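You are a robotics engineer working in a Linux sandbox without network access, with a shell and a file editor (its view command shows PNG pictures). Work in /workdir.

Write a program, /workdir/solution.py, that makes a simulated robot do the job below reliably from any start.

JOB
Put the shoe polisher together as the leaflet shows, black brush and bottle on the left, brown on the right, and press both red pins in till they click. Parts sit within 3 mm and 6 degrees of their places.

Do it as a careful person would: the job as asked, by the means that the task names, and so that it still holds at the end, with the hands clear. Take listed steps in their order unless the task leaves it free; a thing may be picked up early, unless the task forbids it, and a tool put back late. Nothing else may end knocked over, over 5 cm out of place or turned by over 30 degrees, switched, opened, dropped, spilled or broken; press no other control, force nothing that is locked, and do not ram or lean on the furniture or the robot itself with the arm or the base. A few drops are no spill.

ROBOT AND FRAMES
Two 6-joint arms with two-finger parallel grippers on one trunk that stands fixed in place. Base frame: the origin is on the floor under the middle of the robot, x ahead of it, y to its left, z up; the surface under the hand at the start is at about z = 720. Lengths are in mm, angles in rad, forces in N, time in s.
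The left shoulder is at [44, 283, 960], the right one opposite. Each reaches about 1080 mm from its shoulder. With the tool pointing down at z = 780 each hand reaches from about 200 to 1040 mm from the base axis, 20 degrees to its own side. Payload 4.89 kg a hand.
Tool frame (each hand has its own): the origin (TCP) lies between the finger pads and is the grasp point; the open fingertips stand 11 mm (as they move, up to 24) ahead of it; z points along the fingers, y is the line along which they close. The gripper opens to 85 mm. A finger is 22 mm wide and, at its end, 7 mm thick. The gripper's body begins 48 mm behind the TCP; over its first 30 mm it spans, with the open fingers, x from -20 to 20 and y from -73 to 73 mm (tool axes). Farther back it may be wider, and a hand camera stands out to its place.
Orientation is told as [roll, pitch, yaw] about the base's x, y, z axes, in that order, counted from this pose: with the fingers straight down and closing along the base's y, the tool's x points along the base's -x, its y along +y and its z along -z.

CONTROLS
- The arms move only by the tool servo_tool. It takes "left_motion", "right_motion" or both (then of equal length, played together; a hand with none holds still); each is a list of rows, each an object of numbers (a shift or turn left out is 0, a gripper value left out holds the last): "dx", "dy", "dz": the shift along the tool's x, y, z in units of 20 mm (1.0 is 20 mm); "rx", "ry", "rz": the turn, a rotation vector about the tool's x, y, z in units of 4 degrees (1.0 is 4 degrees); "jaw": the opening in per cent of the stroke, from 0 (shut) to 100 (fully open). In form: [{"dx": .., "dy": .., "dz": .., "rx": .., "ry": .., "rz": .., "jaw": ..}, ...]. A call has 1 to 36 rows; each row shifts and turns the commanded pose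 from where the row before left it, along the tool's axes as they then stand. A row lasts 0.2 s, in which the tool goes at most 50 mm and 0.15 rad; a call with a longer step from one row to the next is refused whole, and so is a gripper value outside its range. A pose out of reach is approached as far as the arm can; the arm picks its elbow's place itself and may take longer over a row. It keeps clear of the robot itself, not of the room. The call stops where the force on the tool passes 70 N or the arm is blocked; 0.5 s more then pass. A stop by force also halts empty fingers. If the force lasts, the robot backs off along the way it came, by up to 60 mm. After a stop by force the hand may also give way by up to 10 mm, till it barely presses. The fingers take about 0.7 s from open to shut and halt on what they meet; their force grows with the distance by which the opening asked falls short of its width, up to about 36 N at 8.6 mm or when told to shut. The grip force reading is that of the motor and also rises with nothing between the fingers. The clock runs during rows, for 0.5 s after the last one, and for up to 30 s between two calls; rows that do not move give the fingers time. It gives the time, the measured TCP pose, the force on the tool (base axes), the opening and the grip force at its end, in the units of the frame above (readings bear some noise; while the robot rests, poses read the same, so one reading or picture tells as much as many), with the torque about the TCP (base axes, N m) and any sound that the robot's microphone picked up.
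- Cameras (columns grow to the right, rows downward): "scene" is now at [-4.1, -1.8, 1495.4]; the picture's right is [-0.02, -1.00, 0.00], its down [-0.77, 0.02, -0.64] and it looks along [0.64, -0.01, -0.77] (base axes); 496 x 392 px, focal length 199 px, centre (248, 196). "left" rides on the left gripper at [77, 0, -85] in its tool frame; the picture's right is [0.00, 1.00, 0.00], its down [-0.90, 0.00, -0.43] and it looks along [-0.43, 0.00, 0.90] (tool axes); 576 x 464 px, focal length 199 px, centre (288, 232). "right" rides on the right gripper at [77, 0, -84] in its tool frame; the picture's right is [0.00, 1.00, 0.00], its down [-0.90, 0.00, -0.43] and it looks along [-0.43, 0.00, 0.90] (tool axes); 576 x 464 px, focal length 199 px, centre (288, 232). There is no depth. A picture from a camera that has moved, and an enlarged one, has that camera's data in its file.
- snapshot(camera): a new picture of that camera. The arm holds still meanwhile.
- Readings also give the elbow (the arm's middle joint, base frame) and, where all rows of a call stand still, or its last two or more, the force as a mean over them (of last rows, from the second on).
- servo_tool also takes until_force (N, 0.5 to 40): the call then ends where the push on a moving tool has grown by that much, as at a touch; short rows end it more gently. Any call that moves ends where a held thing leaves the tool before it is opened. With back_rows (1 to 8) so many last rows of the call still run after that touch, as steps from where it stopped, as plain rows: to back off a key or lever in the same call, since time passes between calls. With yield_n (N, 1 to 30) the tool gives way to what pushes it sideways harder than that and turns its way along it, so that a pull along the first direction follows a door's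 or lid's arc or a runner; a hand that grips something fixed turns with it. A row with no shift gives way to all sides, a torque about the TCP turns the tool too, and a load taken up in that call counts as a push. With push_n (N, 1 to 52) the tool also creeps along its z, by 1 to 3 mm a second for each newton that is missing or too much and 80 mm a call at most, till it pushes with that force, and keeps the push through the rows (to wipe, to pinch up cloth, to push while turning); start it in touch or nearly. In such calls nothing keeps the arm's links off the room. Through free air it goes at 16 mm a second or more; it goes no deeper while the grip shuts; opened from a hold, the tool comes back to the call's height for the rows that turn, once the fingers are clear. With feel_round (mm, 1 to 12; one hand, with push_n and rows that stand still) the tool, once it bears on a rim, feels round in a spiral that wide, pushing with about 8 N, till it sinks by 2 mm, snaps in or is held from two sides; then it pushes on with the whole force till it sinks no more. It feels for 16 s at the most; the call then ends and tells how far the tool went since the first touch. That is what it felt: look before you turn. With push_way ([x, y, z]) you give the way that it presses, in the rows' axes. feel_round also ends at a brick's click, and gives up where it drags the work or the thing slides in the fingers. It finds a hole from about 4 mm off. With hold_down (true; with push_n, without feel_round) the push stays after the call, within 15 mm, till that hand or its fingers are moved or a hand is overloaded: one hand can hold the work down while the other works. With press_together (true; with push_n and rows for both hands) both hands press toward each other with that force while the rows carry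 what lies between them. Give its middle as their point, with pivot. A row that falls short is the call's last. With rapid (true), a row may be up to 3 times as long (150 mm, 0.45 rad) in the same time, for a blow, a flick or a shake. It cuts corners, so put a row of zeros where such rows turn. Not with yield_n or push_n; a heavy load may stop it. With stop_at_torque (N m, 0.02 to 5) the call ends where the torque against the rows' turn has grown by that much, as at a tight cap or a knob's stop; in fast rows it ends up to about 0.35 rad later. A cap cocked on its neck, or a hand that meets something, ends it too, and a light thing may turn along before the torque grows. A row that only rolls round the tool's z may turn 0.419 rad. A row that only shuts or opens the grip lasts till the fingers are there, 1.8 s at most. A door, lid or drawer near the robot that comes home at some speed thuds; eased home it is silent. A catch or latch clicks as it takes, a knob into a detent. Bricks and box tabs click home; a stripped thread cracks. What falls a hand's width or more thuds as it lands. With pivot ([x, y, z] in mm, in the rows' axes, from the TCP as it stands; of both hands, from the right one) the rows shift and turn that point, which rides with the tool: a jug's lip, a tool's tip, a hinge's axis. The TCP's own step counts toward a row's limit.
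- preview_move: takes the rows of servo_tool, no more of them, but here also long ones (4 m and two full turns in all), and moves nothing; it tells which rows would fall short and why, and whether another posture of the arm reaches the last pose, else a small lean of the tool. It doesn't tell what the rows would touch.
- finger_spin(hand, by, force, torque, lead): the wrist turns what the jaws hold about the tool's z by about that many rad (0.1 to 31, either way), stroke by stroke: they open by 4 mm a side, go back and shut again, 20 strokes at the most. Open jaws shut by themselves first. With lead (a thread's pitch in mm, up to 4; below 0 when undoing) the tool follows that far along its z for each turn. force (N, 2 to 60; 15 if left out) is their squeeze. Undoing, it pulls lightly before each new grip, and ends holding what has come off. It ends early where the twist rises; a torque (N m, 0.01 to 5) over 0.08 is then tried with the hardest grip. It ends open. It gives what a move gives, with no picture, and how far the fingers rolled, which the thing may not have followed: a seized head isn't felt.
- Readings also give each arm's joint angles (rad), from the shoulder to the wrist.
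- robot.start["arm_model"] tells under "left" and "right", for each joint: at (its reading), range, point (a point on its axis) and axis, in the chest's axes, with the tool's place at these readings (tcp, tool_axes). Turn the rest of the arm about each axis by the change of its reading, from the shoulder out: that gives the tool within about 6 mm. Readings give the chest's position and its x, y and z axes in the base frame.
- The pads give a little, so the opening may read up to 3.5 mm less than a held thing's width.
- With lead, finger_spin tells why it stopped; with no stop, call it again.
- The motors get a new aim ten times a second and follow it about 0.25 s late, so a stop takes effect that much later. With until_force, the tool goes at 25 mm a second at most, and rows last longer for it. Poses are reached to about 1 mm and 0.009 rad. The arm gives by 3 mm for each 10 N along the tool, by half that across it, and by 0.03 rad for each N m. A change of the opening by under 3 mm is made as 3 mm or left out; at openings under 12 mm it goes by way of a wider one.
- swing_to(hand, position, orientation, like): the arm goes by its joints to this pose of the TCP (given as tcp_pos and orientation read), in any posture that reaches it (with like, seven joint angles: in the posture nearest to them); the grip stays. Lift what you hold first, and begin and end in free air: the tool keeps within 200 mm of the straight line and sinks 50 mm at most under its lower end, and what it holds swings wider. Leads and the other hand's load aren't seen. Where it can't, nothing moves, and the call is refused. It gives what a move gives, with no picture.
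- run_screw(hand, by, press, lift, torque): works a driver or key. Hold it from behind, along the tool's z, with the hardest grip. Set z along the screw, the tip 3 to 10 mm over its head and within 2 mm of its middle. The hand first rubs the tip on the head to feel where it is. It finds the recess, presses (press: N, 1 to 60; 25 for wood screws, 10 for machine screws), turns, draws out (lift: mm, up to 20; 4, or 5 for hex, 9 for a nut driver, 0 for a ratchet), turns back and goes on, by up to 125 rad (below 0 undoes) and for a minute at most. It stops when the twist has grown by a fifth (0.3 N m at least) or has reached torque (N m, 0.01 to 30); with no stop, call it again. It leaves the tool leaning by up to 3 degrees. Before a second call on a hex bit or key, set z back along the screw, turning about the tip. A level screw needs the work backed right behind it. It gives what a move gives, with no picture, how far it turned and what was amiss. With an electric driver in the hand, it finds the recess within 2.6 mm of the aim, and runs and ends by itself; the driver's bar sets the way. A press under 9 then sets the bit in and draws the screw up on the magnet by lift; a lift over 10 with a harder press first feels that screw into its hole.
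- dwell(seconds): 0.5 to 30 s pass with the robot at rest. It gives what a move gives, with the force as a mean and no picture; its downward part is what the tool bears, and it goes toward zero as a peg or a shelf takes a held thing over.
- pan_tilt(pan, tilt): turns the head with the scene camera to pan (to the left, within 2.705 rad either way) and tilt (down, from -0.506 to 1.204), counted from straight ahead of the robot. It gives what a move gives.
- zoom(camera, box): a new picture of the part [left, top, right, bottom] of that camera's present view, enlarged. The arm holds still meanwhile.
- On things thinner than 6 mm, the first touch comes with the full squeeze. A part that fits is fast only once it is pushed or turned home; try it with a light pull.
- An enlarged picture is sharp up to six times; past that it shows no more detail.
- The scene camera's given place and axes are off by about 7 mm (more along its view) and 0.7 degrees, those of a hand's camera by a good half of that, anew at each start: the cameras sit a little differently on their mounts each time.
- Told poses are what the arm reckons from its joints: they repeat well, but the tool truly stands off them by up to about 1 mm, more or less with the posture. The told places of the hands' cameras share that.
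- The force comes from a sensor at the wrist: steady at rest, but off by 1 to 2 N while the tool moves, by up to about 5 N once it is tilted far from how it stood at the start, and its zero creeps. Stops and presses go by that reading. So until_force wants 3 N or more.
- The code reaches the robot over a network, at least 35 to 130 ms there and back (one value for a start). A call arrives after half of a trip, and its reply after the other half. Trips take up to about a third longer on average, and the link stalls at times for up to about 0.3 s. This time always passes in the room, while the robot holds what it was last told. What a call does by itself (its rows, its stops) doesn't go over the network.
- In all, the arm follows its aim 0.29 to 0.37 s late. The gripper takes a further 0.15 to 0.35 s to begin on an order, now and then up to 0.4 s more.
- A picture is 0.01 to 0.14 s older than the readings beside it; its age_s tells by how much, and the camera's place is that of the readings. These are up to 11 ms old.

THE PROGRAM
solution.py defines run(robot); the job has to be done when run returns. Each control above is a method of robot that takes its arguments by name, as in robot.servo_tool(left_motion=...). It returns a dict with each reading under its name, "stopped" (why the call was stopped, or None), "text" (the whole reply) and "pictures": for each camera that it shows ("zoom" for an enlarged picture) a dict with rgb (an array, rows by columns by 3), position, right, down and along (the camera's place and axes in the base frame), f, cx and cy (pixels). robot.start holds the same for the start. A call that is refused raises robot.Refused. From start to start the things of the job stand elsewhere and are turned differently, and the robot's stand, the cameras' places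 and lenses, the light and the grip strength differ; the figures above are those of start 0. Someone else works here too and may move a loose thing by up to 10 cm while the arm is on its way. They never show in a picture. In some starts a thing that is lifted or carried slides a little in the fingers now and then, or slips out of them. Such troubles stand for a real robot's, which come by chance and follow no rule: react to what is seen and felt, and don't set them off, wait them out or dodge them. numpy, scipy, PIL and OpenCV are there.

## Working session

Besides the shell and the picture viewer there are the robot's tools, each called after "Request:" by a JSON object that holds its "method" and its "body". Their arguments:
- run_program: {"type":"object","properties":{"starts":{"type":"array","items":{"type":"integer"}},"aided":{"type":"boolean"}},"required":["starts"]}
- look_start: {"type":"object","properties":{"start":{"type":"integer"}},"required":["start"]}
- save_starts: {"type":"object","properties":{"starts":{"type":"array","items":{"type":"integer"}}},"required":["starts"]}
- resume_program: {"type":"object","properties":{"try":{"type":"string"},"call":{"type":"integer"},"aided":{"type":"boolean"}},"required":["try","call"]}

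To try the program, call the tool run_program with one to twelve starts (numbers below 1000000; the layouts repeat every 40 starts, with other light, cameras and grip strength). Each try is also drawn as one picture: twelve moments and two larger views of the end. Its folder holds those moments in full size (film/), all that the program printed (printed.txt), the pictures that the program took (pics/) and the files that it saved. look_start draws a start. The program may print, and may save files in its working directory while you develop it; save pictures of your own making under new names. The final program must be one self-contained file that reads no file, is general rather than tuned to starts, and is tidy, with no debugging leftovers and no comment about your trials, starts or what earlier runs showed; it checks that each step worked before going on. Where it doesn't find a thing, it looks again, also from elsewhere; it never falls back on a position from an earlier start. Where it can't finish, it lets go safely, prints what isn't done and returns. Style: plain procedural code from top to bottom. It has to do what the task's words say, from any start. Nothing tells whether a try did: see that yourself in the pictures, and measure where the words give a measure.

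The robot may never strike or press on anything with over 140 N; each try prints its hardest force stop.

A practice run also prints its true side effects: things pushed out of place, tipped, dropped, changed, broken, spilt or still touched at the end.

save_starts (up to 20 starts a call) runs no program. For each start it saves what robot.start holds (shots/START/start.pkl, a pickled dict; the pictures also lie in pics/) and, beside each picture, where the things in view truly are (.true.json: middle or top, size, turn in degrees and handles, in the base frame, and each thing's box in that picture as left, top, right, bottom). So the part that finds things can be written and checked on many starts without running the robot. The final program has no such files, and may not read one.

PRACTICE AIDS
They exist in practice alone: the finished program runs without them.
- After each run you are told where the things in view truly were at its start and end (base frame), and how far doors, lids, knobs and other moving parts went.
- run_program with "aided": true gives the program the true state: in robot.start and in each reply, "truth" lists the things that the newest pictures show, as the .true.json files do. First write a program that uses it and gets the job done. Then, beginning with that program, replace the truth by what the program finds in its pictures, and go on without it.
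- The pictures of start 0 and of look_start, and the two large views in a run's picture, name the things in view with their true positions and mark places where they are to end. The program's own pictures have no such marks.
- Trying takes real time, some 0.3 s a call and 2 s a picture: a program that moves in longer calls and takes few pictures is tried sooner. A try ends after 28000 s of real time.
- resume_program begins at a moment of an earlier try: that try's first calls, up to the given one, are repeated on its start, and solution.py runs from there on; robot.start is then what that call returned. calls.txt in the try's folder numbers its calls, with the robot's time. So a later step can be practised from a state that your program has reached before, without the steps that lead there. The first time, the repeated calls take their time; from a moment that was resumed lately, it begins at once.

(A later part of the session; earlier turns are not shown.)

```bash
cd /workdir; cat src/10_base.py src/15_shapes.py src/20_motion.py
```

```text
"""Assembles the shoe polisher in the leaflet's order.

Both hand cameras are calibrated on the polisher. Every part is found by fitting
its shape to pictures, gripped in a way that is checked against a model of the
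table, measured again in the fingers, fitted by feel and checked in its place.
Lengths are in mm, angles in rad unless a name says degrees.
"""
from functools import lru_cache
from itertools import product

import cv2
import numpy as np
from scipy.spatial import ConvexHull
from scipy.spatial.distance import cdist
from scipy.spatial.transform import Rotation

HANDS = ('left', 'right')
SIDE = {'left': 1, 'right': -1}
X, Y, Z = np.eye(3)
DOWN = np.diag([-1.0, 1.0, -1.0])

state = {}


# ---------------------------------------------------------------- geometry

def vec(*values):
    return np.array(values, float)


def unit(v):
    return v / np.maximum(np.linalg.norm(v, axis=-1, keepdims=True), 1e-9)


def turn(axis, degrees):
    return Rotation.from_rotvec(np.radians(degrees) * np.asarray(axis, float)).as_matrix()


def exp(rotvec):
    return Rotation.from_rotvec(rotvec).as_matrix()


def log(matrix):
    return Rotation.from_matrix(matrix).as_rotvec()


def swing(a, b):
    """The shortest rotation that takes direction a to direction b."""
    axis = np.cross(a, b)
    if np.linalg.norm(axis) < 1e-6:
        return np.eye(3) if a @ b > 0 else turn(unit(np.cross(a, vec(0.3, 0.5, 0.8))), 180)
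    return exp(unit(axis) * np.arctan2(np.linalg.norm(axis), a @ b))


def frame(position=(0, 0, 0), axes=np.eye(3)):
    pose = np.eye(4)
    pose[:3, :3], pose[:3, 3] = axes, position
    return pose


def inv(pose):
    return frame(-pose[:3, :3].T @ pose[:3, 3], pose[:3, :3].T)


def apply(pose, points):
    return np.asarray(points, float) @ pose[:3, :3].T + pose[:3, 3]


def shifted(pose, shift):
    return frame(pose[:3, 3] + shift, pose[:3, :3])


def close(first, second, length, angle):
    """Whether two poses differ by less than a length and an angle."""
    change = inv(first) @ second
    return np.linalg.norm(change[:3, 3]) < length and np.linalg.norm(log(change[:3, :3])) < angle


def apart(first, second):
    """The distance of two poses as seen from above."""
    return np.linalg.norm(first[:2, 3] - second[:2, 3])


def without(things, *left_out):
    return [thing for thing in things if not any(thing is other for other in left_out)]


def degrees_between(a, b):
    return np.degrees(np.arccos(np.clip(unit(a) @ unit(b), -1, 1)))


# ---------------------------------------------------------------- shapes

# Ranges of log(red / green), log(blue / green) and log(brightness) in a picture that is balanced on the mat.
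COLOURS = {
    'green': ((-3, -0.2), (-1, -0.03), (-4, 2)),
    'red': ((0.75, 4), (-0.6, 0.3), (-2, 2)),
    'yellow': ((-0.05, 0.45), (-4, -0.55), (-1.2, 2)),
    'black': ((-0.3, 0.2), (-0.3, 0.2), (-5, -0.75)),
    'grey': ((-0.12, 0.12), (-0.15, 0.09), (-2.5, 0.1)),
    'brown': ((0.32, 0.8), (-0.9, -0.15), (-3, 0.1)),
    'white': ((-0.11, 0.12), (-0.27, 0.03), (-0.5, 2)),
    'wood': ((0.1, 0.33), (-0.6, -0.18), (-0.8, 2)),
    'blue': ((-2, -0.2), (0.27, 2), (-3, 2)),
    'metal': ((-0.12, 0.13), (-0.22, 0.08), (-0.5, 2)),
}
MAT_COLOUR = vec(95, 115, 135)
# Marks for how well a shape fits the pictures.
FAIR, SURE = 0.5, 0.68
SLAB_ANGLES = np.radians(np.arange(0, 180, 15))
SLABS = np.vstack([np.c_[np.cos(SLAB_ANGLES), np.sin(SLAB_ANGLES), 0 * SLAB_ANGLES], Z])
SPOKES = np.array([turn(Z, angle) @ X + sign * Z for angle in range(15, 360, 30) for sign in (1, -1)])
ALONG_Y = turn(X, -90)


def block(centre, half, colour='black', radius=0.0, axes=np.eye(3)):
    """A box rounded about its z. One without height is only a line drawn on a face."""
    return {'pose': frame(centre, axes), 'half': vec(*half), 'radius': radius, 'colour': list(COLOURS).index(colour)}


def rod(low, high, radius, colour='black', base=np.eye(4)):
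    return block(apply(base, Z * (low + high) / 2), (radius, radius, abs(high - low) / 2), colour, radius, base[:3, :3])


def outline(piece, spacing):
    """Points round a block's waist with their outward normals and the length that each stands for."""
    radius, core = piece['radius'], piece['half'][:2] - piece['radius']
    rows = []
    for quarter in range(4):
        normal = turn(Z, 90 * quarter)[:2, 0]
        ahead = vec(-normal[1], normal[0])
        length = 2 * abs(core @ ahead)
        count = int(np.ceil(length / spacing - 0.3)) + (length > 1)
        rows += [[*(normal * (abs(core @ normal) + radius) + ahead * length * ((k + 0.5) / count - 0.5)),
                  *normal, length / count] for k in range(count)]
        count = int(np.ceil(1.57 * radius / spacing)) + 2 * (radius > 0)
        for k in range(count):
            spoke = turn(Z, 90 * (quarter + (k + 0.5) / count))[:2, 0]
            rows.append([*(core * (normal + ahead) + radius * spoke), *spoke, 1.57 * radius / count])
    rows = np.array(rows)
    return np.c_[rows[:, :2], 0 * rows[:, 0]], np.c_[rows[:, 2:4], 0 * rows[:, 0]], rows[:, 4]


def levels(half, spacing):
    count = int(np.ceil(2 * half / spacing))
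    return (np.arange(count) + 0.5) * 2 * half / max(count, 1) - half


def block_edges(piece, spacing):
    """Rows of point, tangent and the normals of the two faces that meet there."""
    height = piece['half'][2]
    points, normals, _ = outline(piece, spacing if height else spacing / 2)
    up = np.tile(Z, (len(points), 1))
    tangents = np.cross(up, normals)
    if height == 0:
        return np.stack([points, tangents, up, up], 1)
    rows = [np.stack([points + sign * height * up, tangents, normals, sign * up], 1) for sign in (1, -1)]
    radius, core = piece['radius'], piece['half'] - piece['radius']
    sweep = 10 if radius else 90
    for angle in np.arange(sweep / 2, 360, sweep):
        spoke, before, after = (turn(Z, angle + part * sweep)[:, 0] for part in (0, -0.5, 0.5))
        rows += [[[core * np.sign(spoke) + radius * spoke + Z * z, Z, before, after]] for z in levels(height, spacing)]
    return np.vstack(rows)


def block_skin(piece, spacing):
    """Surface points, their normals and the area that each stands for."""
    (points, normals, lengths), half = outline(piece, spacing), piece['half']
    heights = levels(half[2], spacing)
    rows = [np.c_[points + Z * z, normals, lengths * 2 * half[2] / len(heights)] for z in heights]
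    face = np.array([[x, y, 0] for x in levels(half[0], spacing) for y in levels(half[1], spacing)])
    area = 4 * half[0] * half[1] / len(face)
    face = face[np.linalg.norm(np.maximum(abs(face[:, :2]) - half[:2] + piece['radius'], 0), axis=1) <= piece['radius']]
    rows += [np.c_[face + sign * half[2] * Z, np.tile([0, 0, sign, area], (len(face), 1))] for sign in (1, -1)]
    return np.vstack(rows)


def solids(blocks, pose=np.eye(4)):
    """Each block as the space between 13 pairs of planes."""
    blocks = [piece for piece in blocks if piece['half'][2] > 0]
    places = np.array([pose @ piece['pose'] for piece in blocks])
    half = np.array([piece['half'] for piece in blocks])
    radius = np.array([[piece['radius']] for piece in blocks])
    axes = places[:, :3, :3].transpose(0, 2, 1)
    corners = (half - radius * (1, 1, 0))[:, None] * np.sign(SPOKES) + radius[:, None] * SPOKES * (1, 1, 0)
    return {'centre': places[:, :3, 3], 'normals': SLABS @ axes, 'support': (half - radius) @ abs(SLABS).T + radius,
            'corners': corners @ axes + places[:, None, :3, 3], 'size': np.linalg.norm(half, axis=1)}


def join(groups):
    return {key: np.concatenate([group[key] for group in groups]) for key in groups[0]}


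def slab_distance(across):
    side, end = across[..., :-1].max(-1), across[..., -1]
    return np.where((side > 0) & (end > 0), np.hypot(side, end), np.maximum(side, end))


def distances(group, points):
    """How far each point is from each solid; below zero inside."""
    offsets = np.einsum('nkj,nj->nk', group['normals'], group['centre'])
    across = (points @ group['normals'].reshape(-1, 3).T).reshape(len(points), *offsets.shape) - offsets
    return slab_distance(abs(across) - group['support'])


def distance(group, points):
    return distances(group, points).min(1)


def cloud(points):
    """Points in small bunches, for a quick test against solids."""
    bunches = [points]
    while len(bunches[0]) > 40:
        bunches = [half for bunch in bunches
                   for half in np.array_split(bunch[np.argsort(bunch[:, np.ptp(bunch, axis=0).argmax()])], 2)]
    bunches = np.array([np.resize(bunch, bunches[0].shape) for bunch in bunches])
    middles = (bunches.max(1) + bunches.min(1)) / 2
    return {'bunches': bunches, 'middles': middles, 'radii': np.linalg.norm(bunches - middles[:, None], axis=2).max(1)}


def clearance(group, points, pose, within):
    """The least distance of a cloud at a pose from the solids, but no more than `within`."""
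    middles = apply(pose, points['middles'])
    near = (cdist(middles, group['centre']) - points['radii'][:, None]).min(0) < group['size'] + within
    group = {key: values[near] for key, values in group.items()}
    bunch, solid = np.nonzero(distances(group, middles) - points['radii'][:, None] < within)
    offsets = apply(pose, points['bunches'][bunch]) - group['centre'][solid, None]
    across = abs(offsets @ group['normals'][solid].transpose(0, 2, 1)) - group['support'][solid, None]
    return float(slab_distance(across).min(initial=within))


def hidden(group, points, eye):
    """Which points lie behind a solid as seen from the eye."""
    rays, centres = points - eye, group['centre'] - eye
    closest = np.clip(rays @ centres.T / (rays ** 2).sum(1)[:, None], 0, 1)[..., None] * rays[:, None]
    ray, solid = np.nonzero(np.linalg.norm(closest - centres, axis=2) < group['size'])
    normals = group['normals'][solid]
    pace = np.einsum('nkj,nj->nk', normals, rays[ray])
    pace = np.where(abs(pace) < 1e-6, 1e-6, pace)
    middle, half = np.einsum('nkj,nj->nk', normals, centres[solid]) / pace, (group['support'][solid] - 0.4) / abs(pace)
    enter, leave = (middle - half).max(1), (middle + half).min(1)
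    return np.bincount(ray, (leave > enter) & (enter < 1) & (enter > 0), len(points)) > 0


def shape(blocks, spacing, rests=(np.eye(3),), bevel=0.0, **facts):
    """What looking and planning need to know of a thing made of blocks; rests are the ways it can lie.

    It is told by the colours of its first `telltale` blocks, may stand turned by `sway` degrees either way,
    and counts as found from the mark `least` on. A fit from a good guess has a `lead` over the others.
    """
    edges, skin = [], []
    for piece in blocks:
        others = [other for other in blocks if other is not piece and other['half'][2] > 0]
        axes, flat = piece['pose'][:3, :3], piece['half'][2] == 0
        rows = block_edges(piece, spacing) @ axes.T
        rows[:, 0] += piece['pose'][:3, 3]
        edges.append(rows[distance(solids(others), rows[:, 0]) > 1.1] if others and not flat else rows)
        if not flat:
            rows = block_skin(piece, spacing)
            rows = np.c_[apply(piece['pose'], rows[:, :3]), rows[:, 3:6] @ axes.T, rows[:, 6],
                         np.full(len(rows), piece['colour'])]
            skin.append(rows[distance(solids(others), rows[:, :3]) > 0.1] if others else rows)
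    edges, skin = np.vstack(edges), np.vstack(skin)
    hull = np.vstack([edges[:, 0], skin[:, :3]])
    edges[:, 0] -= bevel * (edges[:, 2] + edges[:, 3]) * ((edges[:, 2] * edges[:, 3]).sum(1) < 0.5)[:, None]
    rng = np.random.default_rng(0)
    return {'telltale': 1, 'sway': 180, 'least': FAIR, 'lead': 0.04, **facts, 'blocks': blocks, 'edges': edges, 'skin': skin,
            'hull': hull[ConvexHull(hull).vertices], 'cloud': cloud(hull),
            'few edges': rng.permutation(edges)[:250].astype(np.float32),
            'few skin': rng.permutation(skin)[:170].astype(np.float32),
            'rests': [frame(-Z * (hull @ axes[2]).min(), axes) for axes in rests],
            'size': np.linalg.norm(hull, axis=1).max()}


# The polisher's own frame is the frame of the whole job: origin on the mat under its middle, y along the shaft.
SHAFT_HEIGHT, COLLAR, SHAFT_END = 66.0, 74.0, 179.5
PIN_HOLE, WELL, SOCKET = vec(0, 166.5, 71.8), vec(0, 29, 96.1), vec(62, 116, 30)
GUARD_MIDDLE = vec(-24, 0, 61)
MAT = block((-10, 0, -4.5), (180, 450, 4.5))
PLATE = block((0, 0, 6), (80, 175, 6), 'grey', 18)
TABLE = block((0, 0, -59), (1500, 1500, 50))


def ring_shape(radius, thickness, colour, spacing, foot, hub=0):
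    half, faces = thickness / 2, [frame(axes=turn(X, angle)) for angle in (0, 180)]
    blocks = [rod(-half, half, radius, colour)] + [rod(-half - 0.2, half + 0.2, hub, 'wood')] * (hub > 0)
    blocks += [rod(half, half, circle, base=face) for face in faces for circle in (6.3, hub) if circle]
    return shape(blocks, spacing, (ALONG_Y, np.eye(3)), 0.25, kind='ring', radius=radius, thickness=thickness,
                 foot=foot, lead=0.25 if hub else 0.04)


def cradle(form, pose):
    """The wooden frame round the foot of a ring that stands on its rim, as a list of solids."""
    if form['kind'] != 'ring' or abs(pose[2, 2]) > 0.5 or pose[2, 3] > form['radius'] + 5:
        return []
    ahead = unit(np.cross(pose[:3, 2], Z))
    return [solids([block((*pose[:2, 3], form['foot'][2]), form['foot'], axes=np.c_[ahead, np.cross(Z, ahead), Z])])]


def bottle_shape(colour):
    return shape([rod(-37, -24, 17, colour), rod(-24, 4, 17, 'white'), rod(4, 16, 17, colour),
                  rod(16, 37.5, 10, colour)], 7, (np.eye(3), ALONG_Y), 0.25, kind='bottle', telltale=2)


def guard_shape():
    bends = np.array([[0, 0, 18], [0, 0, 86], [-7.5, 0, 99], [-22, 0, 106], [-52.3, 0, 106]]) - GUARD_MIDDLE
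    plates = [block((a + b) / 2, (1.8, 43.8, np.linalg.norm(b - a) / 2), 'green', axes=swing(Z, unit(b - a)))
              for a, b in zip(bends, bends[1:])]
    return shape(plates + [block(vec(0, 0, 9) - GUARD_MIDDLE, (4, 30, 9), 'green'),
                           block(vec(-38.3, 0, 114.6) - GUARD_MIDDLE, (7, 18, 7), 'green')], 10,
                 (turn(Y, -65), np.eye(3), turn(Y, 90), turn(X, 90), turn(X, -90)), kind='guard')


def polisher_shape():
    blocks = [block((0, 0, 54), (55, 60, 42), 'green', 15), PLATE]
    for side in (1, -1):
        shaft = frame(Z * SHAFT_HEIGHT, turn(X, -90 * side))
        blocks += [rod(60, 63, 20, 'metal', shaft), rod(63, COLLAR, 13, 'metal', shaft),
                   rod(COLLAR, SHAFT_END - 3, 6, 'metal', shaft), rod(SHAFT_END, SHAFT_END, 3.3, base=shaft),
                   block(SOCKET * (1, side, 0) + Z * 21, (10.8, 36.8, 9), 'metal'),
                   block(SOCKET * (1, side, 1), (4.5, 30.5, 0)), rod(0, 0, 2.4, base=frame(PIN_HOLE * (1, side, 1))),
                   rod(0, 0, 17.5, base=frame(WELL * (1, side, 1))), rod(0, 0, 23, base=frame(WELL * (1, side, 1)))]
    return shape(blocks, 11, kind='polisher', sway=40, least=0.42)


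def gripper_shape(opening):
    """The hand in its tool frame, as blocks."""
    tip, inner = fingertip(opening), opening / 2
    blocks = [block((0, 0, -75), (20, 42, 27)), rod(-250, -102, 39), block((82, 0, -101), (18, 15, 17)),
              block((45, 0, -108), (20, 15, 8)), block((-42, 0, -103), (13, 20, 19))]
    for side in (1, -1):
        blocks += [block((0, side * (inner + 3.5), tip - 18.75), (11, 3.5, 18.75)),
                   block((0, side * (inner + 10.2), tip - 22), (11, 3.3, 16)),
                   block((0, side * (inner + 17), tip - 48), (15, 14, 10)),
                   block((0, side * (inner / 4 + 53), -62 - inner / 2), (12, 12, 12)),
                   block((0, side * (inner / 2 + 36), tip / 2 - 74), (19.5, 15 + inner / 8, tip / 2 + 16))]
    return blocks


def fingertip(opening):
    """How far the fingertips stand ahead of the TCP."""
    return np.sqrt(57.15 ** 2 - (opening / 2 - 5.2) ** 2) - 32.3


SHAPES = {
    'polisher': polisher_shape(),
    'flange': ring_shape(19, 8, 'metal', 5, (23, 11, 5)),
    'black brush': ring_shape(44.5, 30, 'black', 8, (35, 22, 5), 22),
    'brown brush': ring_shape(44.5, 30, 'brown', 8, (35, 22, 5), 22),
    'spacer': ring_shape(13, 16, 'yellow', 5, (17, 15, 3)),
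    'buff': ring_shape(43, 22, 'white', 8, (34, 18, 4)),
    'pin': shape([rod(-8, 8, 7, 'red'), rod(-27.5, -8, 1.75, 'metal')], 3, (ALONG_Y, turn(X, 180)), 0.25, kind='pin'),
    'black bottle': bottle_shape('black'),
    'brown bottle': bottle_shape('brown'),
    'guard': guard_shape(),
    'post': shape([rod(-11, 11, 7.5, 'wood'), rod(11, 11, 2.4)], 4, kind='fixture'),
    'stand': shape([block((0, 0, 0), (10.5, 36.5, 8), 'wood'), block((0, 0, 8), (4.7, 30.7, 0))], 7, kind='fixture'),
    'bowl': shape([rod(0, 25, 64, 'blue'), rod(-25, 0, 52, 'blue')], 14, kind='fixture', least=0.3),
    'nail brush': shape([block((0, 0, 12), (18, 50, 8), 'red', 5), block((0, 0, -8), (15, 46, 12))], 10, kind='fixture'),
    'leaflet': shape([block((0, 0, 0), (152, 210, 1.5), 'white')], 24, (turn(Y, -60),), kind='fixture', sway=20),
}


# ---------------------------------------------------------------- arm

SHOULDER = vec(60, 420, 960)
WRIST_OFFSET, UPPER_ARM, FOREARM, WRIST_LINK, TOOL_LENGTH = 134, 425, 392, 100, 242
PAD_GIVE = 1.0


def posture(hand, pose):
    """The wrist's roll and the places of the arm's joints for a tool pose, or None if it is out of easy reach."""
    mirror, base = vec(1, SIDE[hand], 1), state['base'][hand]
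    pose = base @ pose
    along, across = pose[:3, 2] * mirror, pose[:3, 0] * mirror
    wrist = pose[:3, 3] * mirror - TOOL_LENGTH * along
    offset = wrist - SHOULDER
    radius = np.hypot(offset[0], offset[1])
    if radius < 210 or wrist[0] < 190 or wrist[1] < -300:
        return None
    bearing = np.arctan2(offset[1], offset[0]) + np.arcsin(WRIST_OFFSET / radius)
    ahead, normal = vec(np.cos(bearing), np.sin(bearing), 0), vec(-np.sin(bearing), np.cos(bearing), 0)
    if abs(along @ normal) > 0.9:
        return None
    link = unit((along @ ahead) * Z - along[2] * ahead)
    knuckle = wrist - WRIST_LINK * link + WRIST_OFFSET * normal
    out, up = (knuckle - SHOULDER) @ ahead, knuckle[2] - SHOULDER[2]
    span = np.hypot(out, up)
    roll = np.arctan2(np.linalg.det([link, across, along]), -link @ across)
    if not 230 < span < UPPER_ARM + FOREARM - 8 or out < 60 or abs(roll) > 2.97:
        return None
    lift = np.arctan2(up, out) + np.arccos((UPPER_ARM ** 2 + span ** 2 - FOREARM ** 2) / (2 * UPPER_ARM * span))
    elbow = SHOULDER + UPPER_ARM * (np.cos(lift) * ahead + np.sin(lift) * Z)
    joints = np.vstack([wrist, wrist - WRIST_LINK * link, np.linspace(knuckle, elbow, 5)]) * mirror
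    return {'roll': roll, 'bearing': bearing, 'joints': apply(inv(base), joints)}


def tool(hand):
    """The measured pose of a tool."""
    reply = state['reply']
    axes = Rotation.from_euler('xyz', reply[hand + '_orientation']).as_matrix() @ DOWN
    return inv(state['base'][hand]) @ frame(reply[hand + '_tcp_pos'], axes)


def gap(hand):
    return state['reply'][hand + '_finger_gap']


def other_hand(hand):
    return HANDS[1 - HANDS.index(hand)]


def arm_solids(hand):
    arm = posture(hand, tool(hand))
    links = [solids([block(joint, (55, 55, 55), radius=55) for joint in arm['joints']])] if arm else []
    return join([solids(gripper_shape(gap(hand)), tool(hand))] + links)


def between(hand, start, end, step=35.0):
    """Poses on the straight way from start to end; the wrist rolls the way its joint allows."""
    lean = [log(swing(-Z, pose[:3, 2])) for pose in (start, end)]
    upright = [exp(-tilt) @ pose[:3, :3] @ DOWN for tilt, pose in zip(lean, (start, end))]
    yaw = [np.arctan2(axes[1, 0], axes[0, 0]) for axes in upright]
    spin = (yaw[1] - yaw[0] + np.pi) % (2 * np.pi) - np.pi
    arms = [posture(hand, pose) for pose in (start, end)]
    if all(arms):
        wanted = SIDE[hand] * sum(sign * (arm['roll'] + arm['bearing']) for sign, arm in zip((-1, 1), arms))
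        spin += 2 * np.pi * np.round((wanted - spin) / (2 * np.pi))
    shift = end[:3, 3] - start[:3, 3]
    angle = np.degrees(np.hypot(spin, np.linalg.norm(lean[1] - lean[0])))
    count = int(np.ceil(max(np.linalg.norm(shift) / step, angle / 7, 0.5)))
    return [frame(start[:3, 3] + t * shift,
                  exp(lean[0] + t * (lean[1] - lean[0])) @ exp(Z * (yaw[0] + t * spin)) @ DOWN)
            for t in np.arange(1, count + 1) / count]


def play(hand, poses, opening=None, **options):
    """Runs the tool through closely spaced poses and keeps track of its commanded pose."""
    for first in range(0, len(poses), 36):
        rows, start = [], state['aim'][hand]
        aim = start
        for pose in poses[first:first + 36]:
            step = inv(aim) @ pose
            values = [*step[:3, 3] / 20, *np.degrees(log(step[:3, :3])) / 4]
            rows.append(dict(zip(('dx', 'dy', 'dz', 'rx', 'ry', 'rz'), (round(float(v), 5) for v in values))))
            aim = pose
        if opening is not None:
            rows[0]['jaw'] = float(np.clip(opening / 0.85, 0, 100))
        reply = state['reply'] = state['robot'].servo_tool(**{hand + '_motion': rows}, **options)
        state['heard'] += reply['text'].lower()
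        if 'left the tool' in reply['text']:
            state['reply'] = state['robot'].dwell(seconds=1.0)
        now = tool(hand)
        if reply['stopped'] or 'push_n' in options:
            way = unit(aim[:3, 3] - start[:3, 3])
            on_line = shifted(start, way * (way @ (now[:3, 3] - start[:3, 3])))
            straight = 'push_n' not in options and np.allclose(on_line[:3, :3], now[:3, :3], atol=0.03)
            state['aim'][hand] = on_line if straight and np.linalg.norm(on_line - now) < 2.5 else now
            return reply['stopped']
        if np.linalg.norm(reply[hand + '_contact_force']) < 4:
            miss, twist = now[:3, 3] - aim[:3, 3], log(now[:3, :3] @ aim[:3, :3].T)
            aim = frame(aim[:3, 3] + miss - np.clip(miss, -0.55, 0.55),
                        exp(twist - np.clip(twist, -0.005, 0.005)) @ aim[:3, :3])
        state['aim'][hand] = aim
    return None


def move(hand, *targets, step=35.0, opening=None, rest=0, **options):
    """Goes through the target poses in straight lines; returns why it stopped early, if it did."""
    poses = [state['aim'][hand]]
    for target in targets:
        poses += between(hand, poses[-1], target, step)
    return play(hand, poses[1:] + poses[-1:] * rest, opening, **options)


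def set_jaw(hand, opening):
    play(hand, [state['aim'][hand]] * (3 + int(abs(opening - gap(hand)) / 22)), opening)
```

```bash
cd /workdir; cat src/30_fit.py src/35_search.py
```

```text
# ---------------------------------------------------------------- pictures

EDGE_BINS = 8
SLOPE_UNIT = 4000


def per_cent(maps):
    return np.array([np.rint(100 * layer).astype(np.int8) for layer in maps])


def likeness(rgb):
    """For each colour, how well every pixel fits it, from -1 to 1."""
    bluish = (rgb[..., 2] > 1.25 * rgb[..., 0] + 3) & (rgb[..., 2] > 1.08 * rgb[..., 1])
    mat = np.median(rgb[bluish], 0) if bluish.mean() > 0.04 else MAT_COLOUR
    red, green, blue = cv2.split(cv2.GaussianBlur(rgb, (0, 0), 0.8) * (MAT_COLOUR / mat).astype(np.float32) + 6)
    traits = np.log(red / green), np.log(blue / green), np.log((red + green + blue) / 360)
    return [np.clip(np.min([np.minimum(trait - low, high - trait) / softness for trait, (low, high), softness
                            in zip(traits, ranges, (0.04, 0.04, 0.2))], 0), -1, 1) for ranges in COLOURS.values()]


def optics(camera, picture, scale=1.0):
    """The camera of a picture."""
    axes = np.array([picture['right'], picture['down'], picture['along']]).T
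    return {'camera': camera, 'told': frame(picture['position'], Rotation.from_matrix(axes).as_matrix()),
            'f': scale * picture['f'], 'centre': scale * vec(picture['cx'], picture['cy']) - 0.5,
            'limit': np.rint(scale * vec(*np.shape(picture['rgb'])[1::-1])) - 1}


def develop(camera, picture, scale=1.0):
    """Turns a picture into a view: its camera, its colours, its gradients and its edge strength by direction."""
    rgb = cv2.resize(np.asarray(picture['rgb'], np.float32), None, fx=scale, fy=scale, interpolation=cv2.INTER_AREA)
    soft = cv2.GaussianBlur(np.sqrt(rgb + 4), (0, 0), 1.0)
    slope = [cv2.Sobel(soft, -1, *order, ksize=1, scale=0.5) for order in ((1, 0), (0, 1))]
    xx, xy, yy = ((slope[a] * slope[b]).sum(2) for a, b in ((0, 0), (0, 1), (1, 1)))
    across = [np.sqrt(np.maximum(c * c * xx + 2 * c * s * xy + s * s * yy, 0))
              for c, s in ((float(np.cos(a)), float(np.sin(a))) for a in np.arange(EDGE_BINS) * np.pi / EDGE_BINS)]
    edges = [np.clip((across[k] - 2 * across[k - EDGE_BINS // 2] - 0.1) / 0.4, 0, 1) for k in range(EDGE_BINS)]
    return {**optics(camera, picture, scale), 'slope': [(SLOPE_UNIT * layer).astype(np.int16) for layer in slope],
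            'edges': per_cent(edges), 'colours': per_cent(likeness(rgb)), 'screens': []}


def viewpoint(view):
    return inv(state['base'][view['camera']]) @ view['told'] @ state['mount'][view['camera']]


def project(view, points):
    """Pixels of points that are given in the camera's frame."""
    return view['centre'] + view['f'] * points[..., :2] / np.maximum(points[..., 2:], 1)


def in_picture(view, pixels, margin=3):
    return ((pixels > margin) & (pixels < view['limit'] - margin)).all(-1)


def lookup(maps, layer, pixels):
    columns, rows = (np.clip(np.rint(pixels[..., k]), 0, maps.shape[2 - k] - 1).astype(int) for k in (0, 1))
    return maps[layer, rows, columns].astype(np.float32)


def blurred(maps, sigma):
    return np.array([cv2.GaussianBlur(layer.astype(np.float32), (0, 0), sigma) for layer in maps])


def showing(edges, eyes):
    """Edges that show from an eye: outlines, and sharp creases between two faces that are seen."""
    first, second = (eyes @ edges[:, k].T > (edges[:, k] * edges[:, 0]).sum(1) for k in (2, 3))
    smooth = abs((edges[:, 2] * edges[:, 3]).sum(-1) - 0.9) < 0.095
    return (first != second) | (first & second & ~smooth)


def edge_normals(points, tangents):
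    """Directions across edges in the picture, from points and tangents in the camera's frame."""
    along = tangents[..., :2] * points[..., 2:] - points[..., :2] * tangents[..., 2:]
    return unit(along[..., ::-1] * (-1, 1))


def edge_bins(normals):
    return np.rint(np.arctan2(normals[..., 1], normals[..., 0]) * EDGE_BINS / np.pi).astype(int) % EDGE_BINS


def visible_edges(form, pose, view, others):
    """The edges of a shape at a pose that nothing hides in this view."""
    camera = viewpoint(view)
    eye = camera[:3, 3]
    edges = form['edges'][showing(form['edges'], apply(inv(pose), eye))]
    points = apply(pose, edges[:, 0])
    seen = apply(inv(camera), points)
    free = in_picture(view, project(view, seen)) & (seen[:, 2] > 25)
    screens = join([solids(form['blocks'], pose)] + others + view['screens'])
    free[free] = ~hidden(screens, points[free], eye)
    return edges[free]


# ---------------------------------------------------------------- fitting shapes to edges

def best_shift(view, pixels, normals, span):
    """The shift in the picture, up to span pixels, that lays an outline on the most edges."""
    step = max(1.0, span / 24)
    steps = np.arange(-span, span + 0.1, step)
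    shifts = np.stack(np.meshgrid(steps, steps), -1).reshape(-1, 2)
    hits = lookup(blurred(view['edges'], 1.2 * step), edge_bins(normals), pixels + shifts[:, None]).mean(1)
    return shifts[np.argmax(hits * (1 - 0.15 * ((shifts / span) ** 2).sum(1)))]


def nearest_edges(view, pixels, normals, reach):
    """For each point, how far along its normal the likeliest edge lies, and whether there is one."""
    spread = np.linspace(-1, 1, 25)
    probes = (pixels[:, None] + (reach[:, None] * spread)[..., None] * normals[:, None]).astype(np.float32)
    dx, dy = (cv2.remap(layer, probes[..., 0], probes[..., 1], cv2.INTER_CUBIC) / SLOPE_UNIT for layer in view['slope'])
    nx, ny = normals[:, 0, None, None], normals[:, 1, None, None]
    across, along = np.linalg.norm(dx * nx + dy * ny, axis=2), np.linalg.norm(dy * nx - dx * ny, axis=2)
    before, here, after = across[:, :-2], across[:, 1:-1], across[:, 2:]
    peaks = (here > before) & (here >= after) & (here > 0.13) & (here > 1.5 * along[:, 1:-1])
    pick = np.arange(len(pixels)), (peaks * np.minimum(here, 0.8) * np.exp(-1.2 * spread[1:-1] ** 2)).argmax(1)
    fraction = 0.5 * (before - after)[pick] / np.minimum((before - 2 * here + after)[pick], -1e-6)
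    return reach * (spread[1:-1][pick[1]] + np.clip(fraction, -1, 1) / 12), peaks[pick]


def nudge(values):
    return frame(values[:3], exp(np.radians(values[3:6])))


def fit(form, pose, views, doubt, others=(), span=0.0, reaches=(3, 2, 1.2, 0.8), basis=np.eye(4), mount_doubt=None):
    """Moves a shape till its edges lie on those in the views.

    doubt tells how far the pose may be off, in mm and degrees about the basis (a frame of the shape).
    With span, each view is first searched that many mm around. With mount_doubt the camera's seat is
    fitted as well. Returns the pose, the share of edge points that found their edge, and the seat's change.
    """
    doubt = np.maximum(np.r_[doubt, mount_doubt or ()], 1e-3)
    values, support = np.zeros(len(doubt)), 0.0
    cameras = [inv(viewpoint(view)) for view in views]

    def moved(x):
        return pose @ basis @ nudge(x) @ inv(basis), nudge(x[6:]) if mount_doubt else np.eye(4)

    def misses(x):
        placed, seat = moved(x)
        return np.concatenate([((project(view, apply(inv(seat) @ camera @ placed, points)) - targets) * weights).sum(1)
                               for view, camera, points, targets, weights in matches])

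    for stage, reach in enumerate(reaches):
        placed, seat = moved(values)
        matches, total = [], 0
        for view, camera in zip(views, cameras):
            edges = visible_edges(form, placed, view, list(others))
            if len(edges) < 6:
                continue
            into = inv(seat) @ camera @ placed
            seen = apply(into, edges[:, 0])
            pixels, normals = project(view, seen), edge_normals(seen, edges[:, 1] @ into[:3, :3].T)
            scale = view['f'] / seen[:, 2]
            if span and stage == 0:
                pixels = pixels + best_shift(view, pixels, normals, span * np.median(scale))
            offsets, found = nearest_edges(view, pixels, normals, np.maximum(reach * scale, 2.0))
            weights = normals / np.maximum(0.3 * reach * scale, 0.5)[:, None]
            matches.append((view, camera, edges[found, 0], (pixels + offsets[:, None] * normals)[found], weights[found]))
            total += len(edges)
        if total == 0:
            return pose, 0.0, np.eye(4)
        for _ in range(2):
            miss = misses(values)
            slopes = np.stack([(misses(values + 1e-3 * step) - miss) / 1e-3 for step in np.eye(len(values))], 1)
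            change = np.zeros(len(values))
            for repeat in range(8):
                trust = 0.25 / (1 + (miss + slopes @ change) ** 2) if repeat else np.full(len(miss), 0.1)
                change = -np.linalg.solve(slopes.T @ (slopes * trust[:, None]) + np.diag(doubt ** -2),
                                          slopes.T @ (trust * miss) + values / doubt ** 2)
            values = values + change
        support = np.sum(abs(misses(values)) < 2) / total
    placed, seat = moved(values)
    return placed, support, seat


# ---------------------------------------------------------------- searching

def over(piece, points):
    return (abs(points[..., :2] - piece['pose'][:2, 3]) < piece['half'][:2]).all(-1)


def ground(points):
    """The height of what lies under points: the polisher's plate, the mat or the table."""
    return np.where(over(PLATE, points), 12.0, np.where(over(MAT, points), 0.0, -9.0))


def sharpness(view, point):
    """Pixels for each mm at a point, or 0 where the view doesn't hold it."""
    camera = viewpoint(view)
    seen = apply(inv(camera), point)
    covered = view['screens'] and hidden(join(view['screens']), point[None], camera[:3, 3])[0]
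    return view['f'] / seen[2] if seen[2] > 25 and in_picture(view, project(view, seen)) and not covered else 0.0


def open_pixels(view, others):
    """Where in a view no known thing is; what is flat doesn't count."""
    mask = np.ones(view['edges'].shape[1:], np.uint8)
    into = inv(viewpoint(view))
    for group in others + view['screens']:
        for corners in group['corners'][group['corners'][..., 2].max(1) > 15]:
            seen = apply(into, corners)
            if (seen[:, 2] > 8).sum() > 2:
                pixels = np.clip(project(view, seen[seen[:, 2] > 8]), -8000, 8000)
                cv2.fillConvexPoly(mask, cv2.convexHull(np.rint(pixels).astype(np.int32)), 0)
    return mask.astype(np.float32)


def evidence(form, view, others, spot):
    """A view's colours and edges round a spot, without the known things, at two scales that suit the shape."""
    into = inv(viewpoint(view))
    seen = apply(into, spot)
    size = form['size'] * view['f'] / max(seen[2], 60)
    low, high = (np.clip(project(view, seen) + sign * 3 * size, 0, view['limit'] - 8).astype(int) for sign in (-1, 1))
    window = np.s_[low[1]:high[1] + 8, low[0]:high[0] + 8]
    mask, shrink = open_pixels(view, others)[window] / 100, min(1.0, 45 / size)
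    colours, edges = (np.array([cv2.resize(layer[window] * mask, None, fx=shrink, fy=shrink, interpolation=cv2.INTER_AREA)
                                for layer in layers]) for layers in (view['colours'], view['edges']))
    scales = []
    for sigma in (max(0.09 * size * shrink, 1.3), max(0.03 * size * shrink, 0.8)):
        lines = blurred(edges, sigma)
        lines = np.clip((lines - 0.6 * lines.mean(0)) * (1 + sigma), 0, 1)
        scales.append([np.pad(maps, ((0, 0), (1, 1), (1, 1))) for maps in (blurred(colours, sigma), lines)])
    return {'into': into, 'f': view['f'] * shrink, 'centre': (view['centre'] - low + 0.5) * shrink + 0.5, 'scales': scales}


def rate(form, poses, clues, scale):
    """How well a shape at each of many poses explains the colours and edges."""
    skin, edges = form['few skin'], form['few edges']
    total = np.zeros(len(poses))
    for clue in clues:
        colours, lines = clue['scales'][scale]
        placed = (clue['into'] @ poses).astype(np.float32)
        axes, origins = placed[:, :3, :3].transpose(0, 2, 1), placed[:, None, :3, 3]
        eyes = -(origins @ placed[:, :3, :3])
        facing = np.maximum((unit(eyes[:, 0]) @ skin[:, 3:6].T), 0) * skin[:, 6]
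        shades = lookup(colours, skin[:, 7].astype(int), project(clue, skin[:, :3] @ axes + origins))
        total += (facing * shades).sum(1) / (0.5 * facing.sum(1) + skin[:, 6].sum() / 8)
        which, edge = np.nonzero(showing(edges, eyes[:, 0]))
        seen, tangents = ((edges[:, k] @ axes)[which, edge] for k in (0, 1))
        seen += origins[which, 0]
        hits = lookup(lines, edge_bins(edge_normals(seen, tangents)), project(clue, seen))
        total += 2 * np.bincount(which, hits, len(poses)) / np.maximum(np.bincount(which, None, len(poses)), 1)
    return total / len(clues)


def jostle(poses, mm, degrees, rng):
    """Copies of poses, each shifted and turned at random; mm and degrees are the spreads along x, y, z."""
    moved = poses.copy()
    moved[:, :3, 3] += rng.normal(0, 1, (len(poses), 3)) * mm
    moved[:, :3, :3] = exp(np.radians(rng.normal(0, 1, (len(poses), 3)) * degrees)) @ poses[:, :3, :3]
    return moved


def best_poses(form, spot, clues, rng):
    """The poses near a spot that explain the views best: many tries, of which the better ones are refined."""
    size, count, leans = form['size'], 900, form['kind'] == 'guard'
    floor = 0.0 if form['kind'] == 'polisher' else ground(spot)
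    tries = []
    for rest in form['rests']:
        poses = np.tile(shifted(rest, vec(*spot[:2], floor)), (count, 1, 1))
        poses[:, :3, :3] = exp(np.radians(form['sway']) * rng.uniform(-1, 1, (count, 1)) * Z) @ rest[:3, :3]
        poses = jostle(poses, vec(0.25, 0.25, 0) * size, 0, rng)
        if leans:
            poses[::2] = jostle(poses[::2], 0, vec(18, 18, 0), rng)
            poses[::2, 2, 3] = floor - (poses[::2, 2, :3] @ form['hull'].T).min(1)
        tries.append(poses[np.argsort(-rate(form, poses, clues, 0))[:40 // len(form['rests'])]])
    poses = np.vstack(tries)
    for stage, spread in enumerate((1, 1, 0.7, 0.7, 0.5, 0.5, 0.35, 0.25, 0.2, 0.12, 0.08)):
        free = leans or stage > 5 and form['kind'] in ('ring', 'pin')
        brood = jostle(np.repeat(poses, 24, 0), spread * size * vec(0.12, 0.12, 0.08 * free),
                       spread * vec(7 * free, 7 * free, min(12, form['sway'] / 6)), rng).reshape(-1, 24, 4, 4)
        brood[:, 0] = poses
        scores = rate(form, brood.reshape(-1, 4, 4), clues, int(stage > 5)).reshape(-1, 24)
        order = np.argsort(-scores.max(1))[:max(int(0.75 * len(poses)), 4)]
        poses = brood[order, scores[order].argmax(1)]
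    return poses[:2]


def colour_marks(form, pose, views, others):
    """The share of a shape's visible skin that has its colour, and of the space just round it that hasn't."""
    skin = form['few skin']
    points, normals = apply(pose, skin[:, :3]), skin[:, 3:6] @ pose[:3, :3].T
    screens = others + cradle(form, pose) + [solids([TABLE])]
    neighbours = [group for group in others if group['size'].max() < SHAPES['leaflet']['size'] - 20]
    inside, outside, witnesses = np.full(2, 1e-6), vec(0.24, 0.3), 0
    for view in views:
        camera = viewpoint(view)
        weights = np.maximum((unit(camera[:3, 3] - points) * normals).sum(1), 0) * skin[:, 6]
        seen = apply(inv(camera), points)
        pixels = project(view, seen)
        free = in_picture(view, pixels) & (seen[:, 2] > 25) & (weights > 0)
        free[free] = ~hidden(join(screens + view['screens']), points[free], camera[:3, 3])
        shades = (lookup(view['colours'], skin[free, 7].astype(int), pixels[free]) + 100) / 200
        inside += weights[free] @ shades, weights[free].sum()
        if weights[free].sum() > 0.25 * weights.sum():
            witnesses += 1
            contour = cv2.convexHull(project(view, apply(inv(camera) @ pose, form['hull'])).astype(np.float32))[:, 0]
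            contour = np.linspace(contour, np.roll(contour, 1, 0), 4, endpoint=False)
            lengths = np.linalg.norm(contour[1] - contour[0], axis=1) / np.ptp(contour[0], axis=0).max()
            spokes = contour - pixels.mean(0)
            halo = contour + 0.15 * spokes + 2 * unit(spokes)
            weights = lengths * in_picture(view, halo) * lookup(open_pixels(view, neighbours)[None], 0, halo)
            unlike = (100 - lookup(view['colours'], form['blocks'][0]['colour'], halo)) / 200
            outside += (weights * unlike).sum(), weights.sum()
    return (inside[0] / inside[1], outside[0] / outside[1]) if witnesses >= min(2, len(views)) else (0.0, 0.0)


def settle(form, pose, views, others, doubt, span=0.0, basis=np.eye(4), wide=False):
    """Fits a shape from a rough pose, if wide from a very rough one; returns the pose and a mark from 0 to 1."""
    screens, reach = others + cradle(form, pose), np.clip(form['size'] / 12, 2, 4)
    if wide:
        pose = fit(form, pose, views, 3 * np.asarray(doubt), screens, span, form['size'] / vec(5, 5, 7, 7, 10, 14), basis)[0]
    pose, support, _ = fit(form, pose, views, doubt, screens, span * (not wide), (reach, reach, 0.7 * reach, 1.2, 0.9), basis)
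    inside, outside = colour_marks(form, pose, views, others)
    return pose, float(np.sqrt(support * inside * outside))


def best_fit(fits, lead=0.0):
    """The fit with the best mark; the first one has a lead."""
    best = max(fits, key=lambda pair: pair[1])
    return best if best[1] > fits[0][1] + lead else fits[0]


def colour_votes(form, views, others, spots):
    """For a grid of spots, how much more the views show the shape's colours there than round about."""
    votes, maps = np.zeros(spots.shape[:2]), []
    for view in views:
        mask = open_pixels(view, others)
        sigma = 0.2 * form['size'] * view['f'] / max(np.linalg.norm(viewpoint(view)[:3, 3] - spots, axis=2).min(), 150)
        shades = [(mask * view['colours'][piece['colour']] / 100 + mask) / 2
                  for piece in form['blocks'][:form['telltale']]]
        maps.append(blurred([mask] + shades, np.clip(sigma, 1, 14)).astype(np.float16))
    for rest in form['rests'][:2]:
        points = spots + (ground(spots) + rest[2, 3])[..., None] * Z
        sums = np.zeros((1 + form['telltale'], *votes.shape))
        for view, layers in zip(views, maps):
            seen = apply(inv(viewpoint(view)), points)
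            pixels = project(view, seen)
            sums += [lookup(layers, k, pixels) * in_picture(view, pixels) * (seen[..., 2] > 25) for k in range(len(layers))]
        votes = np.maximum(votes, form['telltale'] * sums[1:].min(0) / (sums[0] + 0.7))
    return votes - 0.8 * cv2.GaussianBlur(votes, (0, 0), 6)


def seek(form, views, others, low, high, count=1):
    """Looks for things of one shape between two corners on the table; returns (pose, mark), the best first."""
    rng = np.random.default_rng(len(views))
    step = max(form['size'] / 4, 4.0)
    spots = np.stack(np.meshgrid(np.arange(low[0], high[0], step), np.arange(low[1], high[1], step), 0.0), -1)[:, :, 0]
    untried = np.ones(spots.shape[:2], bool)
    found, known = [], list(others)
    votes = colour_votes(form, views, known, spots)
    for _ in range(2 * count + 5):
        peak = np.unravel_index((votes * untried).argmax(), votes.shape)
        if votes[peak] * untried[peak] < 0.07 or sum(mark > SURE for _, mark in found) >= count:
            break
        untried &= np.linalg.norm(spots - spots[peak], axis=2) > form['size']
        spot = spots[peak] + form['rests'][0][:3, 3]
        near = sorted((view for view in views if sharpness(view, spot)), key=lambda view: -sharpness(view, spot))[:4]
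        if not near:
            continue
        clues, pose, mark = [evidence(form, view, known, spot) for view in near], None, -1.0
        for again in range(4):
            tries = best_poses(form, pose[:3, 3] if again % 2 else spot, clues, rng)
            pose, mark = best_fit([(pose, mark)] + [settle(form, start, near, known, (4, 4, 4, 6, 6, 6), wide=wide)
                                                    for start in tries for wide in (False, True)])
            if not (0.2 < mark < 0.9 if form['kind'] == 'guard' else 0.35 < mark < 0.6 and not again):
                break
        points = apply(pose, form['few skin'][:, :3])
        clash = known and (distance(join(known), points) < 0.5).mean() > 0.25
        grounded = -14 < points[:, 2].min() < 30 or form['kind'] == 'polisher' and abs(pose[2, 3]) < 50
        if mark > form['least'] and grounded and not clash:
            found.append((pose, mark))
            known.append(solids(form['blocks'], pose))
            votes = colour_votes(form, views, known, spots)
    return sorted(found, key=lambda pair: -pair[1])[:count]
```

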